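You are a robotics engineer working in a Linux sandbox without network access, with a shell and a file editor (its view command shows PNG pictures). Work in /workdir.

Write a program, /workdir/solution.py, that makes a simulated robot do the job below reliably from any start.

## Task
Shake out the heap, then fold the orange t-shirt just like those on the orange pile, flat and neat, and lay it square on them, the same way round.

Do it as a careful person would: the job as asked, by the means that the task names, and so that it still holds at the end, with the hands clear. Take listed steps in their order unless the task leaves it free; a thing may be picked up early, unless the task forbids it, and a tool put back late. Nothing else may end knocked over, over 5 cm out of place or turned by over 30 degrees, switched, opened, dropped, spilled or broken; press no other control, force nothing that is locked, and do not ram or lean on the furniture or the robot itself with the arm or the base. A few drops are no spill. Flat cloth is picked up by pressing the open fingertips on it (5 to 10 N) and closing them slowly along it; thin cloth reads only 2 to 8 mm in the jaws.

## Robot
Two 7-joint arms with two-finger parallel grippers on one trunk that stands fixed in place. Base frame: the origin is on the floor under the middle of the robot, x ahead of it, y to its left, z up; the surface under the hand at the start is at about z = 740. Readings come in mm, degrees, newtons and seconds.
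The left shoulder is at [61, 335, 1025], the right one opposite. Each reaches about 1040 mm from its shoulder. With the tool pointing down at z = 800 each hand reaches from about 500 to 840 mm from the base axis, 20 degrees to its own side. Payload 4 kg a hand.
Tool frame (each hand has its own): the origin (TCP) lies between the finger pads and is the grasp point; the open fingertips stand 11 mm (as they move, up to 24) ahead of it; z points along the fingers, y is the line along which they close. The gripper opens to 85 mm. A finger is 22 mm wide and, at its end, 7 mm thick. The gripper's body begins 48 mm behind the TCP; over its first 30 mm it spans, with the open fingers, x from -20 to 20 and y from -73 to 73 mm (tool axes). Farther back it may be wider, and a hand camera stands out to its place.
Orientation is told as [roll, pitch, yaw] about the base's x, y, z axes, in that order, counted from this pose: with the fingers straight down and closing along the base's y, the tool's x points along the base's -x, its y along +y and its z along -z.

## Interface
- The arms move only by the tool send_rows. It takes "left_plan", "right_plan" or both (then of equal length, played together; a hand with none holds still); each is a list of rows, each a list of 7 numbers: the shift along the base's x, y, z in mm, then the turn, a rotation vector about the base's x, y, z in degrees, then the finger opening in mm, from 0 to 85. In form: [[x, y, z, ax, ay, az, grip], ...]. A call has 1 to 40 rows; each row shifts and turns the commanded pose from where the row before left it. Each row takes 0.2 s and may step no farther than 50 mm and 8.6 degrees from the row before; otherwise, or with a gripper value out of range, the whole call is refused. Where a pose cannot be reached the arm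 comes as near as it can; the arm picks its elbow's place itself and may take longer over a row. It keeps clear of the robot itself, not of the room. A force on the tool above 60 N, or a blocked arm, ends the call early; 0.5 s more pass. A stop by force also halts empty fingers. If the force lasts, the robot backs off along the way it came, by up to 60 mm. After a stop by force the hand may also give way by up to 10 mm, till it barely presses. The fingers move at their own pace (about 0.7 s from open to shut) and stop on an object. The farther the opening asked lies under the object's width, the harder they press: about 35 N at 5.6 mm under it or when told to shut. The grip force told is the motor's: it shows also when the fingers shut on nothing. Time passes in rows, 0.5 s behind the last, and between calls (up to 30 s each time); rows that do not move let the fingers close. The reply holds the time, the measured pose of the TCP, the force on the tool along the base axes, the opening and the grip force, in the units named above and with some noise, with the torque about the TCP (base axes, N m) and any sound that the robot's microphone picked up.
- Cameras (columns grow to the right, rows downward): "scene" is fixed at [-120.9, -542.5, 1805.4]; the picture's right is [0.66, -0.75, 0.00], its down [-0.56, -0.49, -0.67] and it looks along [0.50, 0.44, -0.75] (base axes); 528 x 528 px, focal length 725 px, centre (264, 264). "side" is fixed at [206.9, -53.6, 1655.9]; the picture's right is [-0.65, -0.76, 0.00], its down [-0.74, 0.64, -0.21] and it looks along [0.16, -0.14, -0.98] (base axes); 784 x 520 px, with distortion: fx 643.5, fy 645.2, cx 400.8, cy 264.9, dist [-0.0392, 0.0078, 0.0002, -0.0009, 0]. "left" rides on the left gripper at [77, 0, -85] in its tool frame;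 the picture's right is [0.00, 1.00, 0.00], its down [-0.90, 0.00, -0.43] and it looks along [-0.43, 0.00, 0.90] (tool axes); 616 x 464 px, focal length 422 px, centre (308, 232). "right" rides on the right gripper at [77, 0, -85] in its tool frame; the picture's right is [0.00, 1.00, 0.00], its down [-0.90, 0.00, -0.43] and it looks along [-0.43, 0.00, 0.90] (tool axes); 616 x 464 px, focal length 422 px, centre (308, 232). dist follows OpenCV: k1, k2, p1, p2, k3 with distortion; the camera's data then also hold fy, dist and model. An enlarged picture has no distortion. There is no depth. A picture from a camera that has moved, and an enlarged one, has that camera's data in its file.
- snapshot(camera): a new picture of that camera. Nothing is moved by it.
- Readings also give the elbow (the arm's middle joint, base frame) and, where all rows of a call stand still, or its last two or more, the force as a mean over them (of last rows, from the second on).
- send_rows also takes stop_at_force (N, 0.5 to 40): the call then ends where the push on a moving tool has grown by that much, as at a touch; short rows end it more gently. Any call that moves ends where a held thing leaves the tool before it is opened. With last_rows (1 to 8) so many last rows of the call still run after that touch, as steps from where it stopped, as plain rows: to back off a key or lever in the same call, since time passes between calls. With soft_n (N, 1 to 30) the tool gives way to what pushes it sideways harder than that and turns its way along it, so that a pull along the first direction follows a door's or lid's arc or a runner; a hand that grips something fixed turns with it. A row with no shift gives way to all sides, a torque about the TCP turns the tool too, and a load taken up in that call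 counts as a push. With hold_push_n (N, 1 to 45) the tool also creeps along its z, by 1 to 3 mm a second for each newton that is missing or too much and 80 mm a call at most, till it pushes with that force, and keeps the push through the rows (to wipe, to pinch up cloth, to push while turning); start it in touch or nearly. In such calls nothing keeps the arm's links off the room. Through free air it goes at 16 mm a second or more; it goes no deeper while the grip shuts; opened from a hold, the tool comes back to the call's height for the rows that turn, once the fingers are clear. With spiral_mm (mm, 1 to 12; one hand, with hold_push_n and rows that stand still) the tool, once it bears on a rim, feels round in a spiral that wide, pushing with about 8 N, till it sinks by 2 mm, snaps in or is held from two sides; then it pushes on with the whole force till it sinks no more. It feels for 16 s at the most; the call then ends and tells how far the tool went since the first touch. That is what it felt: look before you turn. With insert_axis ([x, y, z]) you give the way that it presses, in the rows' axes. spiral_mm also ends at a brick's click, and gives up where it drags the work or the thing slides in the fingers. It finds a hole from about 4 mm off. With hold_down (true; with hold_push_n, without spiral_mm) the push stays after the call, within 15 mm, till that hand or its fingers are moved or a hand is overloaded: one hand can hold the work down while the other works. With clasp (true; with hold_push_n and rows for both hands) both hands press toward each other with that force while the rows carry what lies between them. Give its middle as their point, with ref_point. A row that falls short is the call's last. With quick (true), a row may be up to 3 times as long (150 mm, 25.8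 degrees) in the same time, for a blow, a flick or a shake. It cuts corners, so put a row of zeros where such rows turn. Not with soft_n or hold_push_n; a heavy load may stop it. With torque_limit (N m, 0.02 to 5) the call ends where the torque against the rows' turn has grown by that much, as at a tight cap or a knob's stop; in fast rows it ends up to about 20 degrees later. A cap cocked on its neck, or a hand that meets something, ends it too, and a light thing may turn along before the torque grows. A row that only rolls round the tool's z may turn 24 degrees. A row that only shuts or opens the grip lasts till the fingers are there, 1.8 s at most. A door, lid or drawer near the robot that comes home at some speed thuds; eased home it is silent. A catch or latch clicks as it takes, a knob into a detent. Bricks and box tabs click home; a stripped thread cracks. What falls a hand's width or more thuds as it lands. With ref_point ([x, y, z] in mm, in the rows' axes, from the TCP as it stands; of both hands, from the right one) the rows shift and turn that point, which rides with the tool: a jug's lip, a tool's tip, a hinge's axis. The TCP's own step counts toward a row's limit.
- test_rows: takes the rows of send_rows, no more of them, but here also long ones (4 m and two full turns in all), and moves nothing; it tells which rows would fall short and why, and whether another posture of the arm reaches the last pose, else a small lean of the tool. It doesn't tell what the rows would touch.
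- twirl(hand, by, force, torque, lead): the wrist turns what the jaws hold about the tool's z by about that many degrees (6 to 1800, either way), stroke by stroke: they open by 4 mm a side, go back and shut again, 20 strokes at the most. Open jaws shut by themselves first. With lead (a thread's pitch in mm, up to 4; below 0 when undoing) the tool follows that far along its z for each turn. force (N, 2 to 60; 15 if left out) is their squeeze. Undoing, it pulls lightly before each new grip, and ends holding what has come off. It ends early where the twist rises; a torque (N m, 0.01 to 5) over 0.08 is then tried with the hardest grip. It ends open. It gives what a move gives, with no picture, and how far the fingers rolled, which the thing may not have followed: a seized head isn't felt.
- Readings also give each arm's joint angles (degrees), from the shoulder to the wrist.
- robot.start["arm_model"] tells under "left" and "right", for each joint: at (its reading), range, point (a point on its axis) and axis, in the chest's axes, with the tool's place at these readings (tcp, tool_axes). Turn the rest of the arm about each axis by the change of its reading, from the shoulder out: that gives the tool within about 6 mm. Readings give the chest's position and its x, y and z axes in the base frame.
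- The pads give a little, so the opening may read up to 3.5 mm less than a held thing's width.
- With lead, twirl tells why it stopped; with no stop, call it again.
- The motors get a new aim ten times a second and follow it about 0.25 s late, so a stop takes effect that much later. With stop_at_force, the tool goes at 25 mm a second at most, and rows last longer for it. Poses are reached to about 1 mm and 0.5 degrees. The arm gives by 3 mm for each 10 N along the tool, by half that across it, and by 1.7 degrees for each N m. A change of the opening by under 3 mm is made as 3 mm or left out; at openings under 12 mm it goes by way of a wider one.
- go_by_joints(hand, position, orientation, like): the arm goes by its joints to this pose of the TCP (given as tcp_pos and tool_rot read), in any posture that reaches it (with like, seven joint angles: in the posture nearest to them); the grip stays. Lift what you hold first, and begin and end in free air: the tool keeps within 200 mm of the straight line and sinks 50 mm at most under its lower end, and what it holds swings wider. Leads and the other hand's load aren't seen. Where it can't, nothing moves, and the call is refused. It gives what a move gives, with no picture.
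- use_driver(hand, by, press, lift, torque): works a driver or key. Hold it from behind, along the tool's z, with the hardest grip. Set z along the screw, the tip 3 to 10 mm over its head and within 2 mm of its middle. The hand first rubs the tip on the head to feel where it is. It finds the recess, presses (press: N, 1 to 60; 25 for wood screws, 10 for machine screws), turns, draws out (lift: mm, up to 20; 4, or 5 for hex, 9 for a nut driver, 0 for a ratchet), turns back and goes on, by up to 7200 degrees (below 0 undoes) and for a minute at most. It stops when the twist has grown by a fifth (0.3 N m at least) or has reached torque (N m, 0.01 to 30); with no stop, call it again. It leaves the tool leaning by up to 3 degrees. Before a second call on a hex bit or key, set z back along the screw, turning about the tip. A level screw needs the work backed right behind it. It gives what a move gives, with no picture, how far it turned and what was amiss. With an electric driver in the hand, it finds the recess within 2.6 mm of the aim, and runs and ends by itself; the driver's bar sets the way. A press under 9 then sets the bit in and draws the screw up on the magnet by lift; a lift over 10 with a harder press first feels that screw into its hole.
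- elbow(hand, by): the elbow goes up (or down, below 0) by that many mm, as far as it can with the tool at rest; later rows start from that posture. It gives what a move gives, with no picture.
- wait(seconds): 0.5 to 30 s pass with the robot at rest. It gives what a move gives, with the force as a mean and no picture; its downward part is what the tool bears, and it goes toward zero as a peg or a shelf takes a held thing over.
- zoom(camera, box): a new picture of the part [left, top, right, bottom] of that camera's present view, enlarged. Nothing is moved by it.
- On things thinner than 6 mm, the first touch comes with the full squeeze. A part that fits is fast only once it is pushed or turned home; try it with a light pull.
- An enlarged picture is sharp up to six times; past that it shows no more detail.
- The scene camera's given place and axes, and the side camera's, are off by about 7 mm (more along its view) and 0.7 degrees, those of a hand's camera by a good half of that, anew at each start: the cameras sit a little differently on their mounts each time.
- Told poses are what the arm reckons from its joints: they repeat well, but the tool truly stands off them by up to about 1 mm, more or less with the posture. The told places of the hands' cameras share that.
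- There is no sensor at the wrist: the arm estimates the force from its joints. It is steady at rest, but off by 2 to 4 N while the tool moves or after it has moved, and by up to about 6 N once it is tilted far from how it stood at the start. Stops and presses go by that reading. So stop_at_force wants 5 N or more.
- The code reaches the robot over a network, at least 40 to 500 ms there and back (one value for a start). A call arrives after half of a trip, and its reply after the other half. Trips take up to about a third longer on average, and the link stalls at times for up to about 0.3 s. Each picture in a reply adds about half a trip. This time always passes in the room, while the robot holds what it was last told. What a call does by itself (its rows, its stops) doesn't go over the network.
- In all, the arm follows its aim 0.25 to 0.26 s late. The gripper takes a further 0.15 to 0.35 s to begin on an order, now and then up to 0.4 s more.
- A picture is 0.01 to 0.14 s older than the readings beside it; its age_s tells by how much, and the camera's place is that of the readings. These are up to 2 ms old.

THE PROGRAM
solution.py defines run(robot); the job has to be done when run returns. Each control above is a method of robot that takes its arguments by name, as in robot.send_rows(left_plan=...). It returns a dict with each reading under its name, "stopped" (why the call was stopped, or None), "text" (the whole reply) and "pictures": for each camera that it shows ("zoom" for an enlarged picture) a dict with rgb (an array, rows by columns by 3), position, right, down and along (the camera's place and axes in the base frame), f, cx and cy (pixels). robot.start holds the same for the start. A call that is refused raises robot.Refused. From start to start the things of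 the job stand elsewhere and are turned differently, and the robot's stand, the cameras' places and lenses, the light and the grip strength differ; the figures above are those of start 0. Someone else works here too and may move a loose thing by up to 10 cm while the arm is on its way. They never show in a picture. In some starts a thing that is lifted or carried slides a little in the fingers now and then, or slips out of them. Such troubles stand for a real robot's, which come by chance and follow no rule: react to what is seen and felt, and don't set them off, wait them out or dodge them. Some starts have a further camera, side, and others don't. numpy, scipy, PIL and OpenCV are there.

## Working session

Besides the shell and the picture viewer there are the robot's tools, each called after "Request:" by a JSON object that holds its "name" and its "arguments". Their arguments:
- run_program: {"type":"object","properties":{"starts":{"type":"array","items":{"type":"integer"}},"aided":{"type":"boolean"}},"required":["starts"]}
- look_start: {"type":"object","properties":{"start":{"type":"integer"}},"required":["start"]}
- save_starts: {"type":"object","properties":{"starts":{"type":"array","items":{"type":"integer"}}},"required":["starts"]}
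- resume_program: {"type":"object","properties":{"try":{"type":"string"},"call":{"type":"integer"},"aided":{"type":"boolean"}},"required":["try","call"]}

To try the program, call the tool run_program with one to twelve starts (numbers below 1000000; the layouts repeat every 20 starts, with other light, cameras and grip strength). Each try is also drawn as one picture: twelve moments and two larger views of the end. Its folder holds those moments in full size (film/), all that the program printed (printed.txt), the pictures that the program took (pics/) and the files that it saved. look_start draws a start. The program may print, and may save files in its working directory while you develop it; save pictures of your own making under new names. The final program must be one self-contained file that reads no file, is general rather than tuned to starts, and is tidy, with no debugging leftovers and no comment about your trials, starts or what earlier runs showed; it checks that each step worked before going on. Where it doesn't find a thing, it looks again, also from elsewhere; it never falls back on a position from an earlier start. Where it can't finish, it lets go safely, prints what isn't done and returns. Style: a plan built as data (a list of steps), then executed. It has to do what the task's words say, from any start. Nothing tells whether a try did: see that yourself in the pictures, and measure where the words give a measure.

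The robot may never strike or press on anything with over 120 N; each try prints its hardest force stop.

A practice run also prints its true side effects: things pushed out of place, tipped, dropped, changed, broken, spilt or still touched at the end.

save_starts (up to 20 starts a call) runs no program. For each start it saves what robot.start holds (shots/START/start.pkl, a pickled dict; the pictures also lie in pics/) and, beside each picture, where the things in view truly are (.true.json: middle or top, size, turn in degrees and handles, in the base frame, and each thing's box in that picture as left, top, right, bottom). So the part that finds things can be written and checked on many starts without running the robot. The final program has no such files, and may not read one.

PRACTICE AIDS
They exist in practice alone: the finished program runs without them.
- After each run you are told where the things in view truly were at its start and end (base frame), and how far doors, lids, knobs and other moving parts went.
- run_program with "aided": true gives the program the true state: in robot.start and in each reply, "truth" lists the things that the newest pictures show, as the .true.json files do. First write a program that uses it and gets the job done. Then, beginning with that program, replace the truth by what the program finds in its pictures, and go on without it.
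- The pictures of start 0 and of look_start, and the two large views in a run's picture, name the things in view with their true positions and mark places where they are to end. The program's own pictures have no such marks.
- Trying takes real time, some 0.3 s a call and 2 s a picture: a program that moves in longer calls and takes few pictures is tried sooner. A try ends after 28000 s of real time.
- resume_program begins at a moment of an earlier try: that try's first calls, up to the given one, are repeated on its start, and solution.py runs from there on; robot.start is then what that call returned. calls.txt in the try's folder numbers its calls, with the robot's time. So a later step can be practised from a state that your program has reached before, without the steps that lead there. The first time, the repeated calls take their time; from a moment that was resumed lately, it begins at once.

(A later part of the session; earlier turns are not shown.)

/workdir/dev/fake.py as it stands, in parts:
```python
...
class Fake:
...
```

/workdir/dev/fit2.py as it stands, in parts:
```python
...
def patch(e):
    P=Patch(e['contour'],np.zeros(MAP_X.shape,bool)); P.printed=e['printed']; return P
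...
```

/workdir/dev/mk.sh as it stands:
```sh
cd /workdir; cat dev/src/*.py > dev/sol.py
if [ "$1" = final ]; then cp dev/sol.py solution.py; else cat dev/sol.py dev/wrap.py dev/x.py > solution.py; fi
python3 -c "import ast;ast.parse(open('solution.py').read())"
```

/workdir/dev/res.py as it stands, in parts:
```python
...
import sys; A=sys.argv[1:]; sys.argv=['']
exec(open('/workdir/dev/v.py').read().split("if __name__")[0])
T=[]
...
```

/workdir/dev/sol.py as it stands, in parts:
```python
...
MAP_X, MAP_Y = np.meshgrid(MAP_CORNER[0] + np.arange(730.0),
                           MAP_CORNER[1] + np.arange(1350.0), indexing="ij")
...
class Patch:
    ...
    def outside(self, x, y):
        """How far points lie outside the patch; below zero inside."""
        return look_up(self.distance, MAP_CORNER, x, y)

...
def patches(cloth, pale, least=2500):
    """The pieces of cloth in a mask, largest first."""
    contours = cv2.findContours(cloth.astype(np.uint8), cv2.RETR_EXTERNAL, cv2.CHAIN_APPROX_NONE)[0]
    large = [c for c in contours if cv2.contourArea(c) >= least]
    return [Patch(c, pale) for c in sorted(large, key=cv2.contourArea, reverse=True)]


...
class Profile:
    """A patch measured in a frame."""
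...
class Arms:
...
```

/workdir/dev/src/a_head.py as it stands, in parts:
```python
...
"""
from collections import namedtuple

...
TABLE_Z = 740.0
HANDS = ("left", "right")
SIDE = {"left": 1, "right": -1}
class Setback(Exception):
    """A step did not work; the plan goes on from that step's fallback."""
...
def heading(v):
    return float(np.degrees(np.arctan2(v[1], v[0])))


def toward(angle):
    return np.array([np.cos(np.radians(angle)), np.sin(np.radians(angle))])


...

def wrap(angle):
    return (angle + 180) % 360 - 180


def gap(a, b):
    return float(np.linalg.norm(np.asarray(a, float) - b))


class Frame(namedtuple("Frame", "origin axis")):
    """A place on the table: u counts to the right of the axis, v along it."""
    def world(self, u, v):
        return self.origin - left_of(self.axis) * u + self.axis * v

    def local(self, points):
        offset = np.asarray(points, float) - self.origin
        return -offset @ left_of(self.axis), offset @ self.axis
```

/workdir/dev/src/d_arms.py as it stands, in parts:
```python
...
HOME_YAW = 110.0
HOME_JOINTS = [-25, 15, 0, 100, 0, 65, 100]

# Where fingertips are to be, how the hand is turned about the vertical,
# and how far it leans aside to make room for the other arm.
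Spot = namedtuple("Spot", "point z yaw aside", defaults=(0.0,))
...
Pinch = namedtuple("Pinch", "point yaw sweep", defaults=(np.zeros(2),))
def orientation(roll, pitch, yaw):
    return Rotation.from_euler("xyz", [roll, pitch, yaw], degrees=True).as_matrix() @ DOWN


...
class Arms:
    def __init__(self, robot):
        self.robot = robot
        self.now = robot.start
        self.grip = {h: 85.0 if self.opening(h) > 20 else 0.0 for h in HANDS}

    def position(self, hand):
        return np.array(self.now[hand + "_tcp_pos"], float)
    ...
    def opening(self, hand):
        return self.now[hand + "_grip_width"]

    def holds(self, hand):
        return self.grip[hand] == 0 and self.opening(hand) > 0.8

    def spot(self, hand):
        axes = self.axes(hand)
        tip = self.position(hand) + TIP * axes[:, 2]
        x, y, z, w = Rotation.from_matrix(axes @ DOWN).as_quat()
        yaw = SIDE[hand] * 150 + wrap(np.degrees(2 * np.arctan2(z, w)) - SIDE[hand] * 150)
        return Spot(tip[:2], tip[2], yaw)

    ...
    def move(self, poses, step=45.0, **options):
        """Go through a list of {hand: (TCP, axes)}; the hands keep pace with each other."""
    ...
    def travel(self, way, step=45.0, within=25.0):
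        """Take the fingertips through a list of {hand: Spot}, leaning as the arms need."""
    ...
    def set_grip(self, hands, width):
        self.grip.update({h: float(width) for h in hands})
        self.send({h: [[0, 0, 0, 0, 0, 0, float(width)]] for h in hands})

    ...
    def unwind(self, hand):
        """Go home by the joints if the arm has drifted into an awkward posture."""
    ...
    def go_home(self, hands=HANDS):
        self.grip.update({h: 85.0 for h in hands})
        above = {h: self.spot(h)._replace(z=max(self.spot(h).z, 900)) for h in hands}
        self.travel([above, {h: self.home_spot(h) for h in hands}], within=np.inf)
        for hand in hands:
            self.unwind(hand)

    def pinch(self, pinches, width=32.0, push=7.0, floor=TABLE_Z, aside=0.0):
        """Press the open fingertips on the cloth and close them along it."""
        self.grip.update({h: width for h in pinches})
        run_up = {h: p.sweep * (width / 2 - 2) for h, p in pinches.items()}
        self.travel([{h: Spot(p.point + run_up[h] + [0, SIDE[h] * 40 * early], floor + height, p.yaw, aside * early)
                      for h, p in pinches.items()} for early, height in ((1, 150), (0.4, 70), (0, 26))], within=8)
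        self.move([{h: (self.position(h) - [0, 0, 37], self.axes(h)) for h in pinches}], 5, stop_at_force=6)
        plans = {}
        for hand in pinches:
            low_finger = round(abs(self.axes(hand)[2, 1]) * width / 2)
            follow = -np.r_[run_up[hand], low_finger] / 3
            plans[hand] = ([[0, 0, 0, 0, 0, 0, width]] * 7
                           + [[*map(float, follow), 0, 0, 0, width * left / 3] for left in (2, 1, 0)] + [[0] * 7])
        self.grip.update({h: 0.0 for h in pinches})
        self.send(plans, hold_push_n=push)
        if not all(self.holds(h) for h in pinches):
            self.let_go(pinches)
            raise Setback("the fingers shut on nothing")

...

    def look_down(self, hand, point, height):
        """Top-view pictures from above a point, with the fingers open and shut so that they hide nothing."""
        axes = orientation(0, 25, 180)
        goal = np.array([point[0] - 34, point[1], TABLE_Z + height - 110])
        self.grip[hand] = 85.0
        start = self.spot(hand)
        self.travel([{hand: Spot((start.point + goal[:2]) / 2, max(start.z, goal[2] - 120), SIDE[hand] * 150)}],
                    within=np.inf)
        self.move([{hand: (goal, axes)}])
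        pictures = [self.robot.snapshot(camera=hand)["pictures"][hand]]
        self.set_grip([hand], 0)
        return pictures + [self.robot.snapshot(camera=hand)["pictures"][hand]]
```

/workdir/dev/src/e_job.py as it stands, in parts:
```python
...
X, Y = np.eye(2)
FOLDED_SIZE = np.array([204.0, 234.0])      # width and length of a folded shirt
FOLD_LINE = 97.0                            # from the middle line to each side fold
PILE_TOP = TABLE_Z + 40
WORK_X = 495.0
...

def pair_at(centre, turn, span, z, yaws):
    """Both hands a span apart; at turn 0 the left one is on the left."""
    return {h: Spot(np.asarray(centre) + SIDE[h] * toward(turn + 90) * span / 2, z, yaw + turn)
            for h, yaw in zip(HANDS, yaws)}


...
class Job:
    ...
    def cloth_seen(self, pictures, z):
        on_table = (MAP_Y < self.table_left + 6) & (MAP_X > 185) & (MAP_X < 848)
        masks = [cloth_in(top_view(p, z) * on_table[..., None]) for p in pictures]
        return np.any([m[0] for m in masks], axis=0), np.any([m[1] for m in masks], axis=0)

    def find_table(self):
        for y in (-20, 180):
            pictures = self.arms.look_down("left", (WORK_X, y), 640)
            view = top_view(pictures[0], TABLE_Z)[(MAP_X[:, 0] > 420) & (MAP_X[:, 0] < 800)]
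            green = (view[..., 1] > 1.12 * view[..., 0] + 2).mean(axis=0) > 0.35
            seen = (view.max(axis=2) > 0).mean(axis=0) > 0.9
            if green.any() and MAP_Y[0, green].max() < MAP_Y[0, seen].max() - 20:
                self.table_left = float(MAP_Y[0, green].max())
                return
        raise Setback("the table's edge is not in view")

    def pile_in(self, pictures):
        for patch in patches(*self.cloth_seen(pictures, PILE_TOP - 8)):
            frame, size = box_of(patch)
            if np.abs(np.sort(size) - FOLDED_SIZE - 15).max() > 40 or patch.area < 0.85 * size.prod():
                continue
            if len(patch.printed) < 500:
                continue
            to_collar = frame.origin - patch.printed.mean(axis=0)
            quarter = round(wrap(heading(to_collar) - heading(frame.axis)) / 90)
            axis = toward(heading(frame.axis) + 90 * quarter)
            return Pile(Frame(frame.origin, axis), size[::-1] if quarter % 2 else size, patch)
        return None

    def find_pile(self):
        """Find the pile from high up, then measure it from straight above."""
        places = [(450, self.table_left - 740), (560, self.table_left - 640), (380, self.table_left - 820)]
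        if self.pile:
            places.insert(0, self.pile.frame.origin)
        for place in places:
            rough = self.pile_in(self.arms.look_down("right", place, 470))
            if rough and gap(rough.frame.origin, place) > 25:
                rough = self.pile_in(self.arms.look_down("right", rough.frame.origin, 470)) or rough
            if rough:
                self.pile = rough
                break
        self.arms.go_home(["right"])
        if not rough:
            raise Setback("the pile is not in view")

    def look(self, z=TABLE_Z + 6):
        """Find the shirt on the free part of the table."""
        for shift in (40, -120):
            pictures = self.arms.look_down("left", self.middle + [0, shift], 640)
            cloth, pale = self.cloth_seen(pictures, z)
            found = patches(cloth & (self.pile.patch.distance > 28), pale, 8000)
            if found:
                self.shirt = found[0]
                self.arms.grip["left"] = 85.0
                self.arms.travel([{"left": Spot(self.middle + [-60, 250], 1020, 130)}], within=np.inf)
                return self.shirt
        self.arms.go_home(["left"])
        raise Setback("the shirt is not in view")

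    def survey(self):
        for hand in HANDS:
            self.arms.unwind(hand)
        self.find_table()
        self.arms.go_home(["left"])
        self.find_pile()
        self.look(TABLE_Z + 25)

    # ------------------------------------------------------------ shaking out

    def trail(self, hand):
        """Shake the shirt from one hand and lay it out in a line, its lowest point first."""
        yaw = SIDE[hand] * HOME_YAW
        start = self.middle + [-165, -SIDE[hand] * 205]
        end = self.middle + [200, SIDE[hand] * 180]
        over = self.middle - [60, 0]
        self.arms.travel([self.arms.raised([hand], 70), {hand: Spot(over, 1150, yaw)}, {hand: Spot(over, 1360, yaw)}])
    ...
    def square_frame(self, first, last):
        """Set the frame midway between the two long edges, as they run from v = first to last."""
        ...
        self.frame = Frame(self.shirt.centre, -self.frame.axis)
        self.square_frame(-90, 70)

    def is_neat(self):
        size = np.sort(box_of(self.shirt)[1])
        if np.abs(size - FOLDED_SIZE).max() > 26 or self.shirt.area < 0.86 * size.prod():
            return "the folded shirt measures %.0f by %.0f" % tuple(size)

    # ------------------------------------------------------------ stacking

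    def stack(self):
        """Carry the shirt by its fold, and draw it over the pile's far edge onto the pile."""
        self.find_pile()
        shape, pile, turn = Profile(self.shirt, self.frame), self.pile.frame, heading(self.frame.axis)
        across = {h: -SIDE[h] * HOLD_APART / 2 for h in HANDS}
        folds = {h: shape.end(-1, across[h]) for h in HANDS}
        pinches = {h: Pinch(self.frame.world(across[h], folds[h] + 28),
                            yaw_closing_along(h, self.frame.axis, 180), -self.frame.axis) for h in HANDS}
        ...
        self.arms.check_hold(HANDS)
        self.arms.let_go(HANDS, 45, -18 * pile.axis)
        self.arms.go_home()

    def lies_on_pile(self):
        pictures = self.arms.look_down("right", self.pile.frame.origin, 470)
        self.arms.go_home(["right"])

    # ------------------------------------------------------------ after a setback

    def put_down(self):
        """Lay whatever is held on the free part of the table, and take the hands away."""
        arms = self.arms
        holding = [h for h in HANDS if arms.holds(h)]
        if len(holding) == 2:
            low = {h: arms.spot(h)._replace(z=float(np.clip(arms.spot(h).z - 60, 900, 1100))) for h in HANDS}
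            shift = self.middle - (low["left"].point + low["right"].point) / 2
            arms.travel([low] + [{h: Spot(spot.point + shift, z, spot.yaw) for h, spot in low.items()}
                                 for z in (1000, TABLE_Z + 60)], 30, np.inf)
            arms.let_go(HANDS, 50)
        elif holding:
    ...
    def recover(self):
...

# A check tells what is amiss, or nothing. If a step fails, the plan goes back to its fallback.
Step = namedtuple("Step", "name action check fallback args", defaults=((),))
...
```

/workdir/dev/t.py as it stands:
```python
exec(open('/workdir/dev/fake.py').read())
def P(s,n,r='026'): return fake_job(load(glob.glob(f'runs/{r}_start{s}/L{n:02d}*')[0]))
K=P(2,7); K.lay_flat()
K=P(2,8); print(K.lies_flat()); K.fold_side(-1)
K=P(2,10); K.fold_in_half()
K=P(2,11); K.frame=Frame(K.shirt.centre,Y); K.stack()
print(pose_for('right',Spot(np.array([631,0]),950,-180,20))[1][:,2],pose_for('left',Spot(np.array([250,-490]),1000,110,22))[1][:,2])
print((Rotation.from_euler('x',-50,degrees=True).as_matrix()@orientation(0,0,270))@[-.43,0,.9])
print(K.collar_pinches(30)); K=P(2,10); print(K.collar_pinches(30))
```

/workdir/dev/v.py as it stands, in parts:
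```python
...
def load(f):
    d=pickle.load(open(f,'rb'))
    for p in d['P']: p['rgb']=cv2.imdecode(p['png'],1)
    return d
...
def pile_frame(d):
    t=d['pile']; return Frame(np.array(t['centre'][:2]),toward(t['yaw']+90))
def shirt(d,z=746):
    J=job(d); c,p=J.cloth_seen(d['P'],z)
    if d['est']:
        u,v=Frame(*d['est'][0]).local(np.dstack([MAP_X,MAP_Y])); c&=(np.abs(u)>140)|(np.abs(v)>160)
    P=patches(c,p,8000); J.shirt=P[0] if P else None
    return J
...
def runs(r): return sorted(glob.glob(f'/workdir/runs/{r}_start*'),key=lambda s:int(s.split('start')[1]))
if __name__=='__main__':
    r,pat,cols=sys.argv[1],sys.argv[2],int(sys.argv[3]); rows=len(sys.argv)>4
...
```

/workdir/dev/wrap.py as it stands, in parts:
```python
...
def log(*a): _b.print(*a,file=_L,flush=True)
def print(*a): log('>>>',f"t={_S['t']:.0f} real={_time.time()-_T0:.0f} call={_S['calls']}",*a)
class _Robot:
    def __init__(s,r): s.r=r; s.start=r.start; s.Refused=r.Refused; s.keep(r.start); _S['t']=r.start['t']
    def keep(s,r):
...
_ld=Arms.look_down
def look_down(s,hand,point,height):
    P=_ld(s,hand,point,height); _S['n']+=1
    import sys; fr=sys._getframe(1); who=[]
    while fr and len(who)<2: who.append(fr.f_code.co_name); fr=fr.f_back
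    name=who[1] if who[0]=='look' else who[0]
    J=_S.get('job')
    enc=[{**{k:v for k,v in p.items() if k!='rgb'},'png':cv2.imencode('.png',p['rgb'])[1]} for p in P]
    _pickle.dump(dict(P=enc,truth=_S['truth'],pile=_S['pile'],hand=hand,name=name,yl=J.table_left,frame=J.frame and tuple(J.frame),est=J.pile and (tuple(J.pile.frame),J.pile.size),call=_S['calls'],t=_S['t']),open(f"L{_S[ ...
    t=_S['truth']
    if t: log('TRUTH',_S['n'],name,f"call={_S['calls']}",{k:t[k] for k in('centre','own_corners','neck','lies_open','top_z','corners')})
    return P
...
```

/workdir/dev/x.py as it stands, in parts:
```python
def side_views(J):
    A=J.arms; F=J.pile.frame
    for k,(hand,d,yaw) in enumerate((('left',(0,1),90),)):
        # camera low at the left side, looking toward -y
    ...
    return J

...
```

View /workdir/dev/o.jpg

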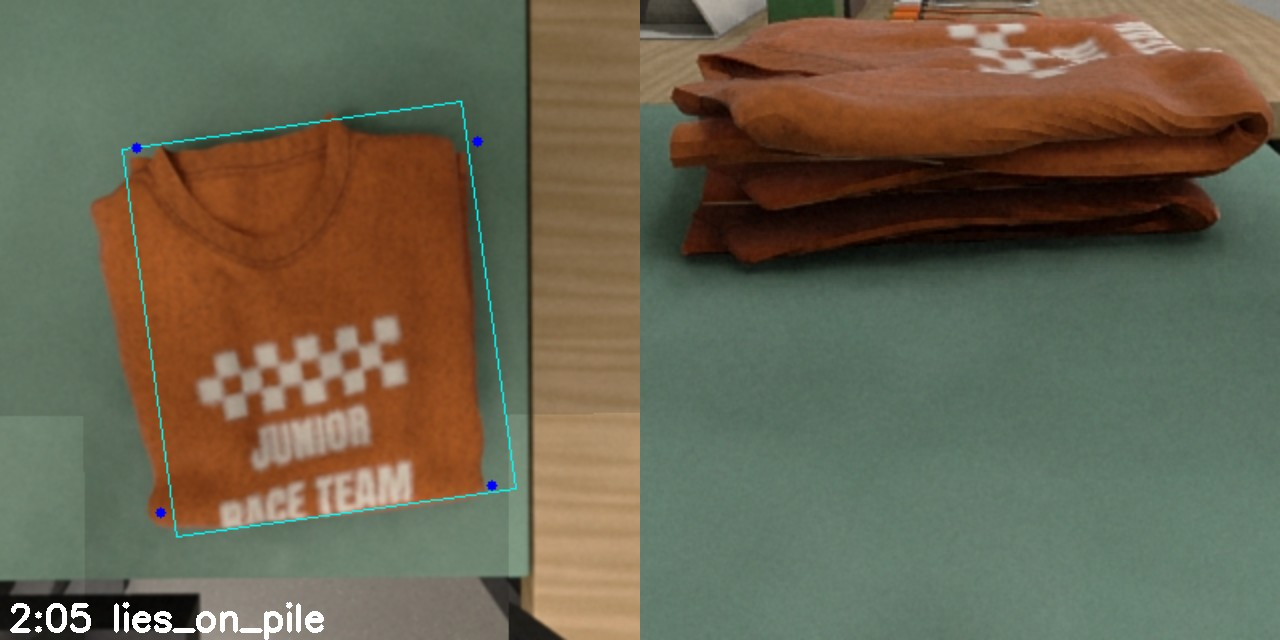

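```bash
cd /workdir; python3 - <<'E'
p='dev/src/d_arms.py'
s=open(p).read()
a=s.index("    def look_down(")
s=s[:a]+'''    def look_down(self, hand, point, yaw=180):
        """Pictures from straight above a point, with the fingers open and shut so that they hide nothing."""
        goal = np.r_[point + 34 * toward(yaw), LOOK_Z[hand]]
        self.grip[hand] = 85.0
        start = self.spot(hand)
        self.travel([{hand: Spot((start.point + goal[:2]) / 2, max(start.z, goal[2] - 120), SIDE[hand] * 150)}],
                    within=np.inf)
        self.move([{hand: (goal, orientation(0, 25, yaw))}])
        pictures = [self.robot.snapshot(camera=hand)["pictures"][hand]]
        self.set_grip([hand], 0)
        pictures.append(self.robot.snapshot(camera=hand)["pictures"][hand])
        error = np.r_[turning(yaw - 180) @ self.sight_error[hand], 0]
        return [{**p, "position": p["position"] - error} for p in pictures]
'''
s=s.replace('''        self.grip = {h: 85.0 if self.opening(h) > 20 else 0.0 for h in HANDS}
''','''        self.grip = {h: 85.0 if self.opening(h) > 20 else 0.0 for h in HANDS}
        self.sight_error = {h: np.zeros(2) for h in HANDS}      # how far each camera misplaces what lies below it
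''')
s=s.replace('''HOME_JOINTS = [-25, 15, 0, 100, 0, 65, 100]
''','''HOME_JOINTS = [-25, 15, 0, 100, 0, 65, 100]
LOOK_Z = {"left": 1270.0, "right": 1100.0}      # the left hand watches the shirt, the right one the pile
''')
s=s.replace("for left in (2, 1, 0)] + [[0] * 7])","for left in (2, 1, 0)]\n                           + [[0] * 7] * 3)")
s=s.replace("""        return self.grip[hand] == 0 and self.opening(hand) > 0.8""","""        return self.grip[hand] == 0 and self.opening(hand) > 0.8""")
open(p,'w').write(s)

p='dev/src/a_head.py'
s=open(p).read()
s=s.replace('''def wrap(angle):''','''def turning(angle):
    return np.column_stack([toward(angle), toward(angle + 90)])


def wrap(angle):''')
open(p,'w').write(s)

p='dev/src/e_job.py'
s=open(p).read()
s=s.replace('look_down("left", (WORK_X, y), 640)','look_down("left", np.array([WORK_X, y]))')
s=s.replace('''                self.table_left = float(MAP_Y[0, green].max())
                return
''','''                self.table_left = float(MAP_Y[0, green].max())
                return self.arms.go_home(["left"])
''')
s=s.replace('''        places = [(450, self.table_left - 740), (560, self.table_left - 640), (380, self.table_left - 820)]
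''','''        places = [np.array([x, self.table_left - inside]) for x, inside in ((450, 740), (560, 640), (380, 820))]
''')
s=s.replace('look_down("right", place, 470)','look_down("right", place)').replace('look_down("right", rough.frame.origin, 470)','look_down("right", rough.frame.origin)')
s=s.replace('look_down("left", self.middle + [0, shift], 640)','look_down("left", self.middle + [0, shift])')
a=s.index("    def survey("); b=s.index("    # ------------------------------------------------------------ shaking out")
s=s[:a]+'''    def calibrate(self, hand, point, z):
        """Find a camera's error from two views of the same cloth, with the hand turned between them."""
        centres = []
        for yaw in (SIDE[hand] * 90, 180):
            found = patches(*self.cloth_seen(self.arms.look_down(hand, point, yaw), z))
            centres += sorted((p.centre for p in found), key=lambda centre: gap(centre, point))[:1]
        self.arms.go_home([hand])
        if len(centres) < 2 or gap(*centres) > 28:
            raise Setback("two views of the same cloth do not agree")
        self.arms.sight_error[hand] += np.linalg.solve(np.eye(2) - turning(SIDE[hand] * 90 - 180),
                                                       centres[1] - centres[0])

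    def survey(self):
        for hand in HANDS:
            self.arms.unwind(hand)
        self.find_table()
        self.find_pile()
        self.calibrate("right", self.pile.frame.origin, PILE_TOP)
        self.look(TABLE_Z + 25)
        self.calibrate("left", np.minimum(self.shirt.centre, [440, np.inf]), TABLE_Z + 25)

    def fetch(self):
        """Take the shirt off the pile, by a part that lies beside it or else by its top."""
        pile = self.pile
        cloth, pale = self.cloth_seen(self.arms.look_down("right", pile.frame.origin), TABLE_Z + 20)
        beside = patches(cloth & (pile.patch.distance > 35), pale, 3000)
        if beside:
            point, floor = beside[0].points[np.argmin(beside[0].distance[beside[0].mask])], TABLE_Z
        else:
            point, floor = pile.frame.world(*self.random.uniform(-55, 55, 2)), PILE_TOP
        self.arms.go_home()
        self.arms.pinch({"right": Pinch(point, -HOME_YAW)}, 44, floor=floor)
        self.used = [(end, 1) for end in self.trail("right")]
        self.arms.go_home()

    def find_shirt(self):
        """See the shirt on the free part of the table; fetch it there if it lies on the pile."""
        try:
            if self.pile.patch.outside(*self.look(TABLE_Z + 20).outline.T).min() > 32:
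                return
        except Setback:
            pass
        self.fetch()
        self.look(TABLE_Z + 20)

'''+s[b:]
a=s.index("    def is_neat("); b=s.index("    # ------------------------------------------------------------ stacking")
s=s[:a]+'''    def is_neat(self):
        shape = Profile(self.shirt, self.frame)
        size = np.array([np.ptp(shape.u), np.ptp(shape.v)])
        if np.abs(size - FOLDED_SIZE).max() > 17 or self.shirt.area < 0.86 * size.prod():
            return "the folded shirt measures %.0f by %.0f" % tuple(size)
        if len(self.shirt.printed) < 1500:
            return "the print does not show"
        middle, top, turn = print_place(self.shirt, self.frame)
        if abs(middle) > 14 or abs(turn) > 7:
            return "the upper half lies askew"
        if abs(shape.v.max() - top - PRINT_TO_COLLAR) > 13:
            return "the collar does not lie at the end"

'''+s[b:]
a=s.index("    def lies_on_pile("); b=s.index("    # ------------------------------------------------------------ after a setback")
s=s[:a]+'''    def lies_on_pile(self):
        """The print tells where the shirt lies on the pile; the outline, whether anything sticks out."""
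        pile = self.pile.frame
        found = patches(*self.cloth_seen(self.arms.look_down("right", pile.origin), PILE_TOP + 18))
        self.arms.go_home(["right"])
        if not found or len(found[0].printed) < 0.75 * len(self.shirt.printed):
            return "the print does not show"
        shape, before = Profile(found[0], pile), Profile(self.shirt, self.frame)
        middle, top, turn = print_place(found[0], pile)
        top_before = print_place(self.shirt, self.frame)[1] - (before.v.min() + before.v.max()) / 2
        if abs(middle) > 16 or abs(top - top_before) > 16 or abs(turn) > 8:
            return "it does not lie square on the pile"
        if np.abs(shape.u).max() > 122 or np.abs(shape.v).max() > 135:
            return "it sticks out"

'''+s[b:]
s=s.replace('''def pair_at(''','''def print_place(patch, frame):
    """The u of the print's middle, the v of its upper edge, and its turn, in a frame."""
    points = patch.printed[np.linalg.norm(patch.printed - np.median(patch.printed, axis=0), axis=1) < 100]
    u, v = frame.local(points)
    turn = cv2.minAreaRect(np.column_stack([u, v]).astype(np.float32))[2]
    return np.percentile(u, [1, 99]).mean(), np.percentile(v, 99), (turn + 45) % 90 - 45


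def pair_at(''')
s=s.replace('''FOLD_LINE = 97.0                            # from the middle line to each side fold
''','''FOLD_LINE = 94.0                            # from the middle line to each side fold
PRINT_TO_COLLAR = 123.0
''')
s=s.replace("FOLDED_SIZE = np.array([204.0, 234.0])","FOLDED_SIZE = np.array([205.0, 236.0])")
s=s.replace('''                if self.pile:
                    self.look()
                return''','''                return''')
a=s.index("# A check tells")
s=s[:a]+'''# A check tells what is amiss, or nothing. A step that fails its check goes back to its fallback;
# one that breaks off goes back to finding the shirt. Each may fail only so often.
Step = namedtuple("Step", "name action check fallback tries args", defaults=((),))

PLAN = [
    Step("survey", Job.survey, None, "survey", 4),
    Step("find the shirt", Job.find_shirt, None, "find the shirt", 8),
    Step("shake out", Job.shake_out, Job.shoulders_show, "shake out", 45),
    Step("lay flat", Job.lay_flat, Job.lies_flat, "shake out", 16),
    Step("fold far side", Job.fold_side, Job.side_is_straight, "shake out", 6, (-1,)),
    Step("fold near side", Job.fold_side, Job.side_is_straight, "shake out", 6, (1,)),
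    Step("fold in half", Job.fold_in_half, Job.is_neat, "shake out", 6),
    Step("stack", Job.stack, Job.lies_on_pile, "find the shirt", 4),
]


def run(robot):
    job = Job(robot)
    names = [step.name for step in PLAN]
    failures = Counter()
    index = 0
    while index < len(PLAN):
        step = PLAN[index]
        try:
            step.action(job, *step.args)
            amiss, back = step.check and step.check(job, *step.args), names.index(step.fallback)
        except (Setback, robot.Refused) as trouble:
            amiss, back = str(trouble), min(index, names.index("find the shirt"))
            job.recover()
        print(f"{step.name}: {amiss or 'done'}")
        failures[step.name] += bool(amiss)
        if failures[step.name] >= step.tries:
            print("Not done:", ", ".join(names[index:]))
            return
        index = back if amiss else index + 1
'''
open(p,'w').write(s)
p='dev/src/a_head.py'
s=open(p).read()
s=s.replace("from collections import namedtuple","from collections import Counter, namedtuple")
open(p,'w').write(s)
p='dev/wrap.py'
s=open(p).read()
s=s.replace("def look_down(s,hand,point,height):\n    P=_ld(s,hand,point,height)","def look_down(s,hand,point,yaw=180):\n    P=_ld(s,hand,point,yaw)")
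s=s.replace("call=_S['calls'],t=_S['t'])","call=_S['calls'],t=_S['t'],err=s.sight_error)")
s=s.replace("""def print(*a): log('>>>',f"t={_S['t']:.0f} real={_time.time()-_T0:.0f} call={_S['calls']}",*a)""","""def print(*a):
    log('>>>',f"t={_S['t']:.0f} real={_time.time()-_T0:.0f} call={_S['calls']}",*a)
    if _time.time()-_T0>globals().get('REAL_LIMIT',1e9) and str(a[0]).startswith(('shake','find')): log('>>> t=0 real=0 call=0 Not done'); raise SystemExit""")
open(p,'w').write(s)
E
echo "REAL_LIMIT=2700" > dev/x.py; bash dev/mk.sh; python3 dev/t.py > /dev/null; python3 - <<'E'
import sys; sys.argv=['']
exec(open('/workdir/dev/v.py').read().split("if __name__")[0])
for f in sorted(glob.glob('runs/02[468]_start*/L*fold_in_half*')):
    d=load(f); J=shirt(d,755); 
    J.frame=Frame(J.shirt.centre,-J.frame.axis); S=J.square_frame(-90,70)
    print(f[5:],np.ptp(S.u).round(),np.ptp(S.v).round(),round(J.shirt.area/np.ptp(S.u)/np.ptp(S.v),2),len(J.shirt.printed),np.array(print_place(J.shirt,J.frame)),round(S.v.max()-print_place(J.shirt,J.frame)[1]),J.is_neat())
for f in sorted(glob.glob('runs/0[23][1468]_start*/L*lies_on*')):
    d=load(f); J=job(d); P=patches(*J.cloth_seen(d['P'],798))[0]; F=Frame(*d['est'][0]); S=Profile(P,F)
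    print(f[5:],np.array([S.u.min(),S.u.max(),S.v.min(),S.v.max()]),len(P.printed),np.array(print_place(P,F)))
for f in sorted(glob.glob('runs/026_start*/L0[23]*find_pile*')):
    d=load(f); J=job(d); p=J.pile_in(d['P'])
    if p: print(f[5:],np.array(pile_frame(d).local(p.frame.origin)),round(heading(p.frame.axis)-heading(pile_frame(d).axis),1),p.size,np.array(print_place(p.patch,pile_frame(d))))
E
```

```text
024_start0/L14_fold_in_half.pkl 226.0 228.0 0.89 6699 [3.3 3.3 1.4] 106 the folded shirt measures 226 by 228
024_start1/L17_fold_in_half.pkl 224.0 231.0 0.89 6392 [ 3.4 -1.6  0.4] 113 the folded shirt measures 224 by 231
024_start15/L15_fold_in_half.pkl 230.0 241.0 0.89 5905 [  2.9 -12.9  -1.1] 132 the folded shirt measures 230 by 241
024_start4/L16_fold_in_half.pkl 221.0 241.0 0.89 6439 [ 6.4 -8.8  1.9] 127 None
026_start0/L18_fold_in_half.pkl 206.0 249.0 0.86 6493 [ 4.1 -4.3 -2.2] 125 None
026_start1/L18_fold_in_half.pkl 224.0 246.0 0.85 6621 [17.  17.  10.2] 109 the folded shirt measures 224 by 246
026_start18/L12_fold_in_half.pkl 210.0 234.0 0.83 6265 [ 0.8 -0.   5.7] 118 the folded shirt measures 210 by 234
026_start2/L11_fold_in_half.pkl 212.0 254.0 0.88 8052 [0.1 3.9 3.3] 127 the folded shirt measures 212 by 254
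028_start2/L04_fold_in_half.pkl 212.0 245.0 0.87 6509 [ 3.2 -2.1  3.8] 126 None
024_start0/L16_lies_on_pile.pkl [-129.3  115.3 -108.5  133.1] 7622 [ 5.  12.7 -0. ]
024_start1/L19_lies_on_pile.pkl [-109.7  114.2 -114.8  119.1] 5479 [ 4.6 -0.5  1.3]
024_start4/L18_lies_on_pile.pkl [-121.4  129.5 -117.6  121. ] 5801 [  6.8 -13.2  -2.4]
026_start2/L13_lies_on_pile.pkl [-117.6  104.2 -140.2  108.8] 7712 [-11.4 -22.3   2. ]
031_start2/L05_lies_on_pile.pkl [-125.4  107.9 -118.2  127.7] 6040 [-9.4 -3.8  3. ]
026_start0/L02_find_pile.pkl [1.  1.2] 0.7 [206.5 229.6] [-5.9 -8.3  0.6]
026_start0/L03_find_pile.pkl [0.4 1.9] -0.0 [207.1 229.2] [-6.  -8.3  0.6]
026_start1/L02_find_pile.pkl [0.8 0.1] -2.0 [207.2 228.1] [ -5.2 -11.9  -0.3]
026_start1/L03_find_pile.pkl [ 1.9 -1.3] -0.8 [206.2 228.2] [ -5.  -11.8  -0.6]
026_start11/L02_find_pile.pkl [ 1.  -0.6] 0.9 [207.8 230.9] [-5.9 -9.7  0.9]
026_start11/L03_find_pile.pkl [0.3 0.1] -0.1 [208.5 230.9] [ -6.  -10.2   0.6]
026_start14/L02_find_pile.pkl [ 2.5 -3. ] -0.0 [207. 230.] [ -2.5 -14.    0. ]
026_start14/L03_find_pile.pkl [ 3.  -4.5] -0.0 [206. 229.] [ -2.5 -14.    0.9]
026_start15/L02_find_pile.pkl [4.2 4.3] 0.7 [208.4 231.1] [-3.3 -5.2  0.6]
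026_start15/L03_find_pile.pkl [3.7 4.9] -0.2 [209.  231.9] [-2.7 -5.3  1.1]
026_start18/L02_find_pile.pkl [1.3 0.3] -1.5 [207.6 230.6] [ -3.4 -12.   -0.2]
026_start18/L03_find_pile.pkl [ 1.9 -2.6] -0.4 [206.7 228.8] [ -4.1 -12.2   0.7]
026_start2/L02_find_pile.pkl [-5.  -0.6] -1.1 [208.9 232.8] [-10.  -13.4   0.1]
026_start2/L03_find_pile.pkl [-5.1 -2.9] -0.7 [208.8 230.2] [-10.7 -13.1   0.3]
026_start3/L02_find_pile.pkl [-2.4 -4.2] -0.1 [208.7 232.6] [ -9.6 -14.5   0.8]
026_start3/L03_find_pile.pkl [-2.7 -5. ] -0.4 [208.9 231. ] [ -9.5 -14.4   0.8]
026_start4/L02_find_pile.pkl [ 6.3 -1.6] 1.1 [208.3 231.8] [ -0.8 -10.4   1.1]
026_start4/L03_find_pile.pkl [ 5.7 -0.7] -0.1 [208.9 231.8] [ -0.8 -10.8   0.6]
026_start7/L02_find_pile.pkl [0.1 4.7] 1.5 [207.8 232. ] [-8.2 -3.8  1.1]
026_start7/L03_find_pile.pkl [-0.2  5.9] 0.1 [209.2 232.4] [-6.4 -4.4  1. ]
026_start8/L02_find_pile.pkl [-3.6 -1.4] -0.3 [209.  230.7] [-10.  -11.    0.2]
026_start9/L02_find_pile.pkl [-1.1  2.1] 0.1 [210.6 233. ] [-6.9 -8.7  0.7]
```

```bash
cd /workdir; python3 - <<'E'
p='dev/src/e_job.py'
s=open(p).read()
s=s.replace("FOLDED_SIZE = np.array([205.0, 236.0])","FOLDED_SIZE = np.array([207.0, 236.0])")
s=s.replace("np.abs(size - FOLDED_SIZE).max() > 17 or self.shirt.area < 0.86 * size.prod()","np.abs(size - FOLDED_SIZE).max() > 18 or self.shirt.area < 0.84 * size.prod()")
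s=s.replace("np.abs(np.sort(size) - FOLDED_SIZE - 15).max() > 40","np.abs(np.sort(size) - FOLDED_SIZE).max() > 35")
open(p,'w').write(s)
E
bash dev/mk.sh; cat > dev/t2.py <<'E'
exec(open('/workdir/dev/fake.py').read())
# whole-program smoke test with replayed looks
F=sorted(glob.glob('runs/026_start2/L*.pkl')); D={int(re.search(r'/L(\d+)',f)[1]):f for f in F}
seq=[1,2,3,3,3,4,4,4,4,7,8,9,10,11,12,13,4]
R=Fake(); it=iter(seq); old=Arms.look_down
def snap(camera): return dict(pictures={camera:dict(position=np.zeros(3))})
R.snapshot=snap
def ld(s,hand,point,yaw=180):
    old(s,hand,point,yaw); n=next(it); d=load(D[n]); print('   look',n,hand,d['hand'],np.round(point),yaw); return d['P']
Arms.look_down=ld
try: run(R)
except StopIteration: pass
E
python3 dev/t2.py
```

```text
   look 1 left left [495. -20.] 180
   look 2 right right [ 450. -544.] 180
   look 3 right right [ 375. -548.] 180
   look 3 right right [ 372. -548.] -90
   look 3 right right [ 372. -548.] 180
   look 4 left left [495. -64.] 180
   look 4 left left [ 436. -114.] 90
   look 4 left left [ 436. -114.] 180
survey: done
   look 4 left left [495. -64.] 180
find the shirt: done
   look 7 left left [495. -64.] 180
shake out: done
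   look 8 left left [495. -64.] 180
lay flat: done
   look 9 left left [495. -64.] 180
fold far side: done
   look 10 left left [495. -64.] 180
fold near side: done
   look 11 left left [495. -64.] 180
fold in half: done
   look 12 right right [ 372. -548.] 180
   look 13 right right [ 372. -549.] 180
stack: it does not lie square on the pile
   look 4 left left [495. -64.] 180
find the shirt: done
```

Request:
{"name": "run_program", "arguments": {"starts": [20,21,22,23,25,26,29,30,32,33,36,39], "aided": true}}

```text
start 20: the program ran to its end; ended at 928 s after 335 calls; force stops 0; side effects: none; picture: runs/032_start20/film.png
truly, at the start (base frame, mm): orange t-shirt middle [418.0, -88.0, 775.0], its own corners (two of the hem, then the upper outer ends) [[499.0, -92.0, 742.0], [423.0, -111.0, 741.0], [401.0, 10.0, 741.0], [479.0, -161.0, 743.0]], the middle of its top edge [327.0, -35.0, 741.0], 17% lying open; folded orange t-shirt middle [473.0, -492.0, 771.0], turned -75.0 degrees; folded orange t-shirt middle [483.0, -479.0, 750.0], turned -77.0 degrees
truly, at the end (base frame, mm): orange t-shirt middle [481.0, -492.0, 794.0], its own corners (two of the hem, then the upper outer ends) [[589.0, -446.0, 789.0], [617.0, -523.0, 784.0], [535.0, -451.0, 800.0], [480.0, -491.0, 786.0]], the middle of its top edge [582.0, -453.0, 797.0], 28% lying open; folded orange t-shirt middle [473.0, -492.0, 771.0], turned -75.0 degrees; folded orange t-shirt middle [483.0, -479.0, 750.0], turned -77.0 degrees
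truly, parts that move: door lever turns from 0 (shut) to 40 (open) degrees: -0 at the start, -0 to -0 on the way, -0 at the end
t 927.7

start 21: the program ran to its end; ended at 942 s after 370 calls; force stops 0; side effects: none; picture: runs/032_start21/film.png
truly, at the start (base frame, mm): orange t-shirt middle [417.0, -16.0, 777.0], its own corners (two of the hem, then the upper outer ends) [[405.0, 52.0, 742.0], [435.0, 8.0, 742.0], [427.0, -127.0, 741.0], [354.0, -2.0, 745.0]], the middle of its top edge [410.0, -50.0, 797.0], 16% lying open; folded orange t-shirt middle [404.0, -440.0, 771.0], turned -77.0 degrees; folded orange t-shirt middle [415.0, -427.0, 750.0], turned -80.0 degrees
truly, at the end (base frame, mm): orange t-shirt middle [599.0, -24.0, 746.0], its own corners (two of the hem, then the upper outer ends) [[447.0, -188.0, 742.0], [371.0, 133.0, 759.0], [709.0, 249.0, 751.0], [715.0, -274.0, 768.0]], the middle of its top edge [628.0, -23.0, 746.0], 72% lying open; folded orange t-shirt middle [404.0, -440.0, 771.0], turned -77.0 degrees; folded orange t-shirt middle [415.0, -427.0, 750.0], turned -80.0 degrees; yellow plug middle [439.0, -849.0, 745.0], turned -90.0 degrees
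truly, parts that move: door lever turns from 0 (shut) to 40 (open) degrees: -0 at the start, -0 to -0 on the way, -0 at the end
t 942.1

start 22: the program ran to its end; ended at 1008 s after 421 calls; force stops 0; side effects: none; picture: runs/032_start22/film.png
truly, at the start (base frame, mm): orange t-shirt middle [436.0, -118.0, 775.0], its own corners (two of the hem, then the upper outer ends) [[355.0, -113.0, 742.0], [431.0, -95.0, 741.0], [453.0, -216.0, 741.0], [375.0, -45.0, 743.0]], the middle of its top edge [527.0, -171.0, 741.0], 17% lying open; folded orange t-shirt middle [376.0, -552.0, 771.0], turned -82.0 degrees; folded orange t-shirt middle [388.0, -542.0, 750.0], turned -85.0 degrees
truly, at the end (base frame, mm): orange t-shirt middle [588.0, -118.0, 750.0], its own corners (two of the hem, then the upper outer ends) [[706.0, 78.0, 742.0], [514.0, 69.0, 753.0], [322.0, -115.0, 741.0], [708.0, -325.0, 764.0]], the middle of its top edge [521.0, -304.0, 743.0], 68% lying open; folded orange t-shirt middle [376.0, -553.0, 771.0], turned -82.0 degrees; folded orange t-shirt middle [388.0, -542.0, 750.0], turned -85.0 degrees
truly, parts that move: door lever turns from 0 (shut) to 40 (open) degrees: -0 at the start, -0 to -0 on the way, -0 at the end
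t 1008.4

start 23: the program ran to its end; ended at 608 s after 242 calls; force stops 0; side effects: none; picture: runs/032_start23/film.png
truly, at the start (base frame, mm): orange t-shirt middle [417.0, -116.0, 777.0], its own corners (two of the hem, then the upper outer ends) [[405.0, -48.0, 742.0], [435.0, -92.0, 742.0], [427.0, -227.0, 741.0], [354.0, -102.0, 745.0]], the middle of its top edge [410.0, -150.0, 797.0], 16% lying open; folded orange t-shirt middle [425.0, -543.0, 771.0], turned -69.0 degrees; folded orange t-shirt middle [433.0, -531.0, 750.0], turned -72.0 degrees
truly, at the end (base frame, mm): orange t-shirt middle [428.0, -535.0, 796.0], its own corners (two of the hem, then the upper outer ends) [[528.0, -469.0, 787.0], [561.0, -540.0, 801.0], [456.0, -507.0, 805.0], [370.0, -518.0, 795.0]], the middle of its top edge [531.0, -481.0, 801.0], 26% lying open; folded orange t-shirt middle [425.0, -543.0, 771.0], turned -69.0 degrees; folded orange t-shirt middle [433.0, -531.0, 750.0], turned -72.0 degrees
t 607.5

start 25: the program ran to its end; ended at 1077 s after 370 calls; force stops 0; side effects: none; picture: runs/032_start25/film.png
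truly, at the start (base frame, mm): orange t-shirt middle [436.0, -18.0, 775.0], its own corners (two of the hem, then the upper outer ends) [[355.0, -13.0, 742.0], [431.0, 5.0, 741.0], [453.0, -116.0, 741.0], [375.0, 55.0, 743.0]], the middle of its top edge [527.0, -71.0, 741.0], 17% lying open; folded orange t-shirt middle [368.0, -464.0, 771.0], turned -80.0 degrees; folded orange t-shirt middle [379.0, -451.0, 750.0], turned -83.0 degrees
truly, at the end (base frame, mm): orange t-shirt middle [658.0, 48.0, 758.0], its own corners (two of the hem, then the upper outer ends) [[513.0, -10.0, 742.0], [559.0, 135.0, 742.0], [652.0, 60.0, 755.0], [713.0, -180.0, 743.0]], the middle of its top edge [572.0, 47.0, 761.0], 31% lying open; folded orange t-shirt middle [368.0, -464.0, 771.0], turned -80.0 degrees; folded orange t-shirt middle [379.0, -451.0, 750.0], turned -83.0 degrees; yellow plug middle [439.0, -849.0, 745.0], turned -90.0 degrees
t 1076.5

start 26: the program ran to its end; ended at 932 s after 373 calls; force stops 0; side effects: none; picture: runs/032_start26/film.png
truly, at the start (base frame, mm): orange t-shirt middle [436.0, -18.0, 775.0], its own corners (two of the hem, then the upper outer ends) [[355.0, -13.0, 742.0], [431.0, 5.0, 741.0], [453.0, -116.0, 741.0], [375.0, 55.0, 743.0]], the middle of its top edge [527.0, -71.0, 741.0], 17% lying open; folded orange t-shirt middle [442.0, -454.0, 771.0], turned -99.0 degrees; folded orange t-shirt middle [451.0, -458.0, 750.0], turned -102.0 degrees
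truly, at the end (base frame, mm): orange t-shirt middle [618.0, -20.0, 749.0], its own corners (two of the hem, then the upper outer ends) [[554.0, 72.0, 759.0], [736.0, 165.0, 769.0], [411.0, 86.0, 745.0], [705.0, -252.0, 760.0]], the middle of its top edge [502.0, -170.0, 742.0], 56% lying open; folded orange t-shirt middle [442.0, -454.0, 771.0], turned -99.0 degrees; folded orange t-shirt middle [451.0, -458.0, 750.0], turned -102.0 degrees; yellow plug middle [439.0, -849.0, 745.0], turned -90.0 degrees
t 931.7

start 29: the program ran to its end; ended at 908 s after 362 calls; force stops 0; side effects: none; picture: runs/032_start29/film.png
truly, at the start (base frame, mm): orange t-shirt middle [437.0, -140.0, 777.0], its own corners (two of the hem, then the upper outer ends) [[449.0, -208.0, 742.0], [419.0, -163.0, 742.0], [427.0, -29.0, 741.0], [500.0, -154.0, 745.0]], the middle of its top edge [444.0, -106.0, 797.0], 17% lying open; folded orange t-shirt middle [441.0, -547.0, 771.0], turned -96.0 degrees; folded orange t-shirt middle [450.0, -549.0, 750.0], turned -98.0 degrees
truly, at the end (base frame, mm): orange t-shirt middle [633.0, -141.0, 746.0], its own corners (two of the hem, then the upper outer ends) [[460.0, -56.0, 762.0], [711.0, 170.0, 749.0], [454.0, -70.0, 741.0], [643.0, -396.0, 741.0]], the middle of its top edge [590.0, -315.0, 742.0], 53% lying open; folded orange t-shirt middle [441.0, -547.0, 771.0], turned -96.0 degrees; folded orange t-shirt middle [450.0, -549.0, 750.0], turned -98.0 degrees
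t 907.6

start 30: the program ran to its end; ended at 1033 s after 388 calls; force stops 0; side effects: none; picture: runs/032_start30/film.png
truly, at the start (base frame, mm): orange t-shirt middle [417.0, -16.0, 777.0], its own corners (two of the hem, then the upper outer ends) [[405.0, 52.0, 742.0], [435.0, 8.0, 742.0], [427.0, -127.0, 741.0], [354.0, -2.0, 745.0]], the middle of its top edge [410.0, -50.0, 797.0], 16% lying open; folded orange t-shirt middle [380.0, -457.0, 771.0], turned -95.0 degrees; folded orange t-shirt middle [389.0, -459.0, 750.0], turned -98.0 degrees
truly, at the end (base frame, mm): orange t-shirt middle [656.0, -62.0, 752.0], its own corners (two of the hem, then the upper outer ends) [[700.0, 230.0, 746.0], [487.0, 55.0, 742.0], [761.0, -150.0, 747.0], [573.0, -119.0, 749.0]], the middle of its top edge [712.0, -258.0, 774.0], 46% lying open; folded orange t-shirt middle [380.0, -457.0, 771.0], turned -95.0 degrees; folded orange t-shirt middle [389.0, -459.0, 750.0], turned -98.0 degrees; yellow plug middle [439.0, -849.0, 745.0], turned -90.0 degrees
t 1032.4

start 32: the program ran to its end; ended at 1025 s after 374 calls; force stops 0; side effects: none; picture: runs/032_start32/film.png
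truly, at the start (base frame, mm): orange t-shirt middle [418.0, -38.0, 775.0], its own corners (two of the hem, then the upper outer ends) [[499.0, -42.0, 742.0], [423.0, -61.0, 741.0], [401.0, 60.0, 741.0], [479.0, -111.0, 743.0]], the middle of its top edge [327.0, 15.0, 741.0], 17% lying open; folded orange t-shirt middle [383.0, -469.0, 771.0], turned -85.0 degrees; folded orange t-shirt middle [395.0, -461.0, 750.0], turned -88.0 degrees
truly, at the end (base frame, mm): orange t-shirt middle [547.0, -19.0, 746.0], its own corners (two of the hem, then the upper outer ends) [[521.0, -277.0, 744.0], [720.0, -214.0, 775.0], [718.0, 165.0, 761.0], [273.0, 9.0, 748.0]], the middle of its top edge [488.0, 177.0, 742.0], 80% lying open; folded orange t-shirt middle [383.0, -469.0, 771.0], turned -85.0 degrees; folded orange t-shirt middle [395.0, -461.0, 750.0], turned -88.0 degrees; yellow plug middle [439.0, -849.0, 745.0], turned -90.0 degrees
truly, parts that move: door lever turns from 0 (shut) to 40 (open) degrees: -0 at the start, -0 to -0 on the way, -0 at the end
t 1025.0

start 33: the program ran to its end; ended at 993 s after 431 calls; force stops 0; side effects: none; picture: runs/032_start33/film.png
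truly, at the start (base frame, mm): orange t-shirt middle [418.0, -38.0, 775.0], its own corners (two of the hem, then the upper outer ends) [[499.0, -42.0, 742.0], [423.0, -61.0, 741.0], [401.0, 60.0, 741.0], [479.0, -111.0, 743.0]], the middle of its top edge [327.0, 15.0, 741.0], 17% lying open; folded orange t-shirt middle [443.0, -455.0, 771.0], turned -86.0 degrees; folded orange t-shirt middle [453.0, -449.0, 750.0], turned -89.0 degrees
truly, at the end (base frame, mm): orange t-shirt middle [613.0, -28.0, 747.0], its own corners (two of the hem, then the upper outer ends) [[709.0, 264.0, 761.0], [508.0, 20.0, 754.0], [703.0, -273.0, 774.0], [401.0, 94.0, 747.0]], the middle of its top edge [503.0, -171.0, 742.0], 62% lying open; folded orange t-shirt middle [443.0, -455.0, 771.0], turned -87.0 degrees; folded orange t-shirt middle [453.0, -449.0, 750.0], turned -89.0 degrees; yellow plug middle [439.0, -849.0, 745.0], turned -90.0 degrees
truly, parts that move: door lever turns from 0 (shut) to 40 (open) degrees: -0 at the start, -0 to -0 on the way, -0 at the end
t 992.5

start 36: the program ran to its end; ended at 1092 s after 411 calls; force stops 0; side effects: none; picture: runs/032_start36/film.png
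truly, at the start (base frame, mm): orange t-shirt middle [417.0, -16.0, 777.0], its own corners (two of the hem, then the upper outer ends) [[405.0, 52.0, 742.0], [435.0, 8.0, 742.0], [427.0, -127.0, 741.0], [354.0, -2.0, 745.0]], the middle of its top edge [410.0, -50.0, 797.0], 16% lying open; folded orange t-shirt middle [519.0, -448.0, 771.0], turned -76.0 degrees; folded orange t-shirt middle [530.0, -435.0, 750.0], turned -78.0 degrees
truly, at the end (base frame, mm): orange t-shirt middle [588.0, 103.0, 758.0], its own corners (two of the hem, then the upper outer ends) [[517.0, -17.0, 742.0], [605.0, -38.0, 747.0], [555.0, 117.0, 762.0], [415.0, 65.0, 741.0]], the middle of its top edge [619.0, 91.0, 744.0], 30% lying open; folded orange t-shirt middle [519.0, -448.0, 771.0], turned -76.0 degrees; folded orange t-shirt middle [530.0, -435.0, 750.0], turned -78.0 degrees; yellow plug middle [439.0, -849.0, 745.0], turned -90.0 degrees
t 1091.4

start 39: the program ran to its end; ended at 713 s after 274 calls; force stops 0; side effects: none; picture: runs/032_start39/film.png
truly, at the start (base frame, mm): orange t-shirt middle [417.0, -16.0, 777.0], its own corners (two of the hem, then the upper outer ends) [[405.0, 52.0, 742.0], [435.0, 8.0, 742.0], [427.0, -127.0, 741.0], [354.0, -2.0, 745.0]], the middle of its top edge [410.0, -50.0, 797.0], 16% lying open; folded orange t-shirt middle [491.0, -449.0, 771.0], turned -98.0 degrees; folded orange t-shirt middle [500.0, -453.0, 750.0], turned -100.0 degrees; door lever middle [872.0, 462.0, 1021.0], turned to -0.0 degrees (shut 0.0, open 40.0)
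truly, at the end (base frame, mm): orange t-shirt middle [500.0, -450.0, 793.0], its own corners (two of the hem, then the upper outer ends) [[617.0, -458.0, 790.0], [613.0, -527.0, 785.0], [537.0, -469.0, 787.0], [499.0, -473.0, 787.0]], the middle of its top edge [607.0, -451.0, 795.0], 28% lying open; folded orange t-shirt middle [491.0, -449.0, 771.0], turned -98.0 degrees; folded orange t-shirt middle [500.0, -453.0, 750.0], turned -100.0 degrees; yellow plug middle [439.0, -849.0, 745.0], turned -90.0 degrees
truly, parts that move: door lever turns from 0 (shut) to 40 (open) degrees: -0 at the start, -0 to -0 on the way, -0 at the end
t 713.2
```

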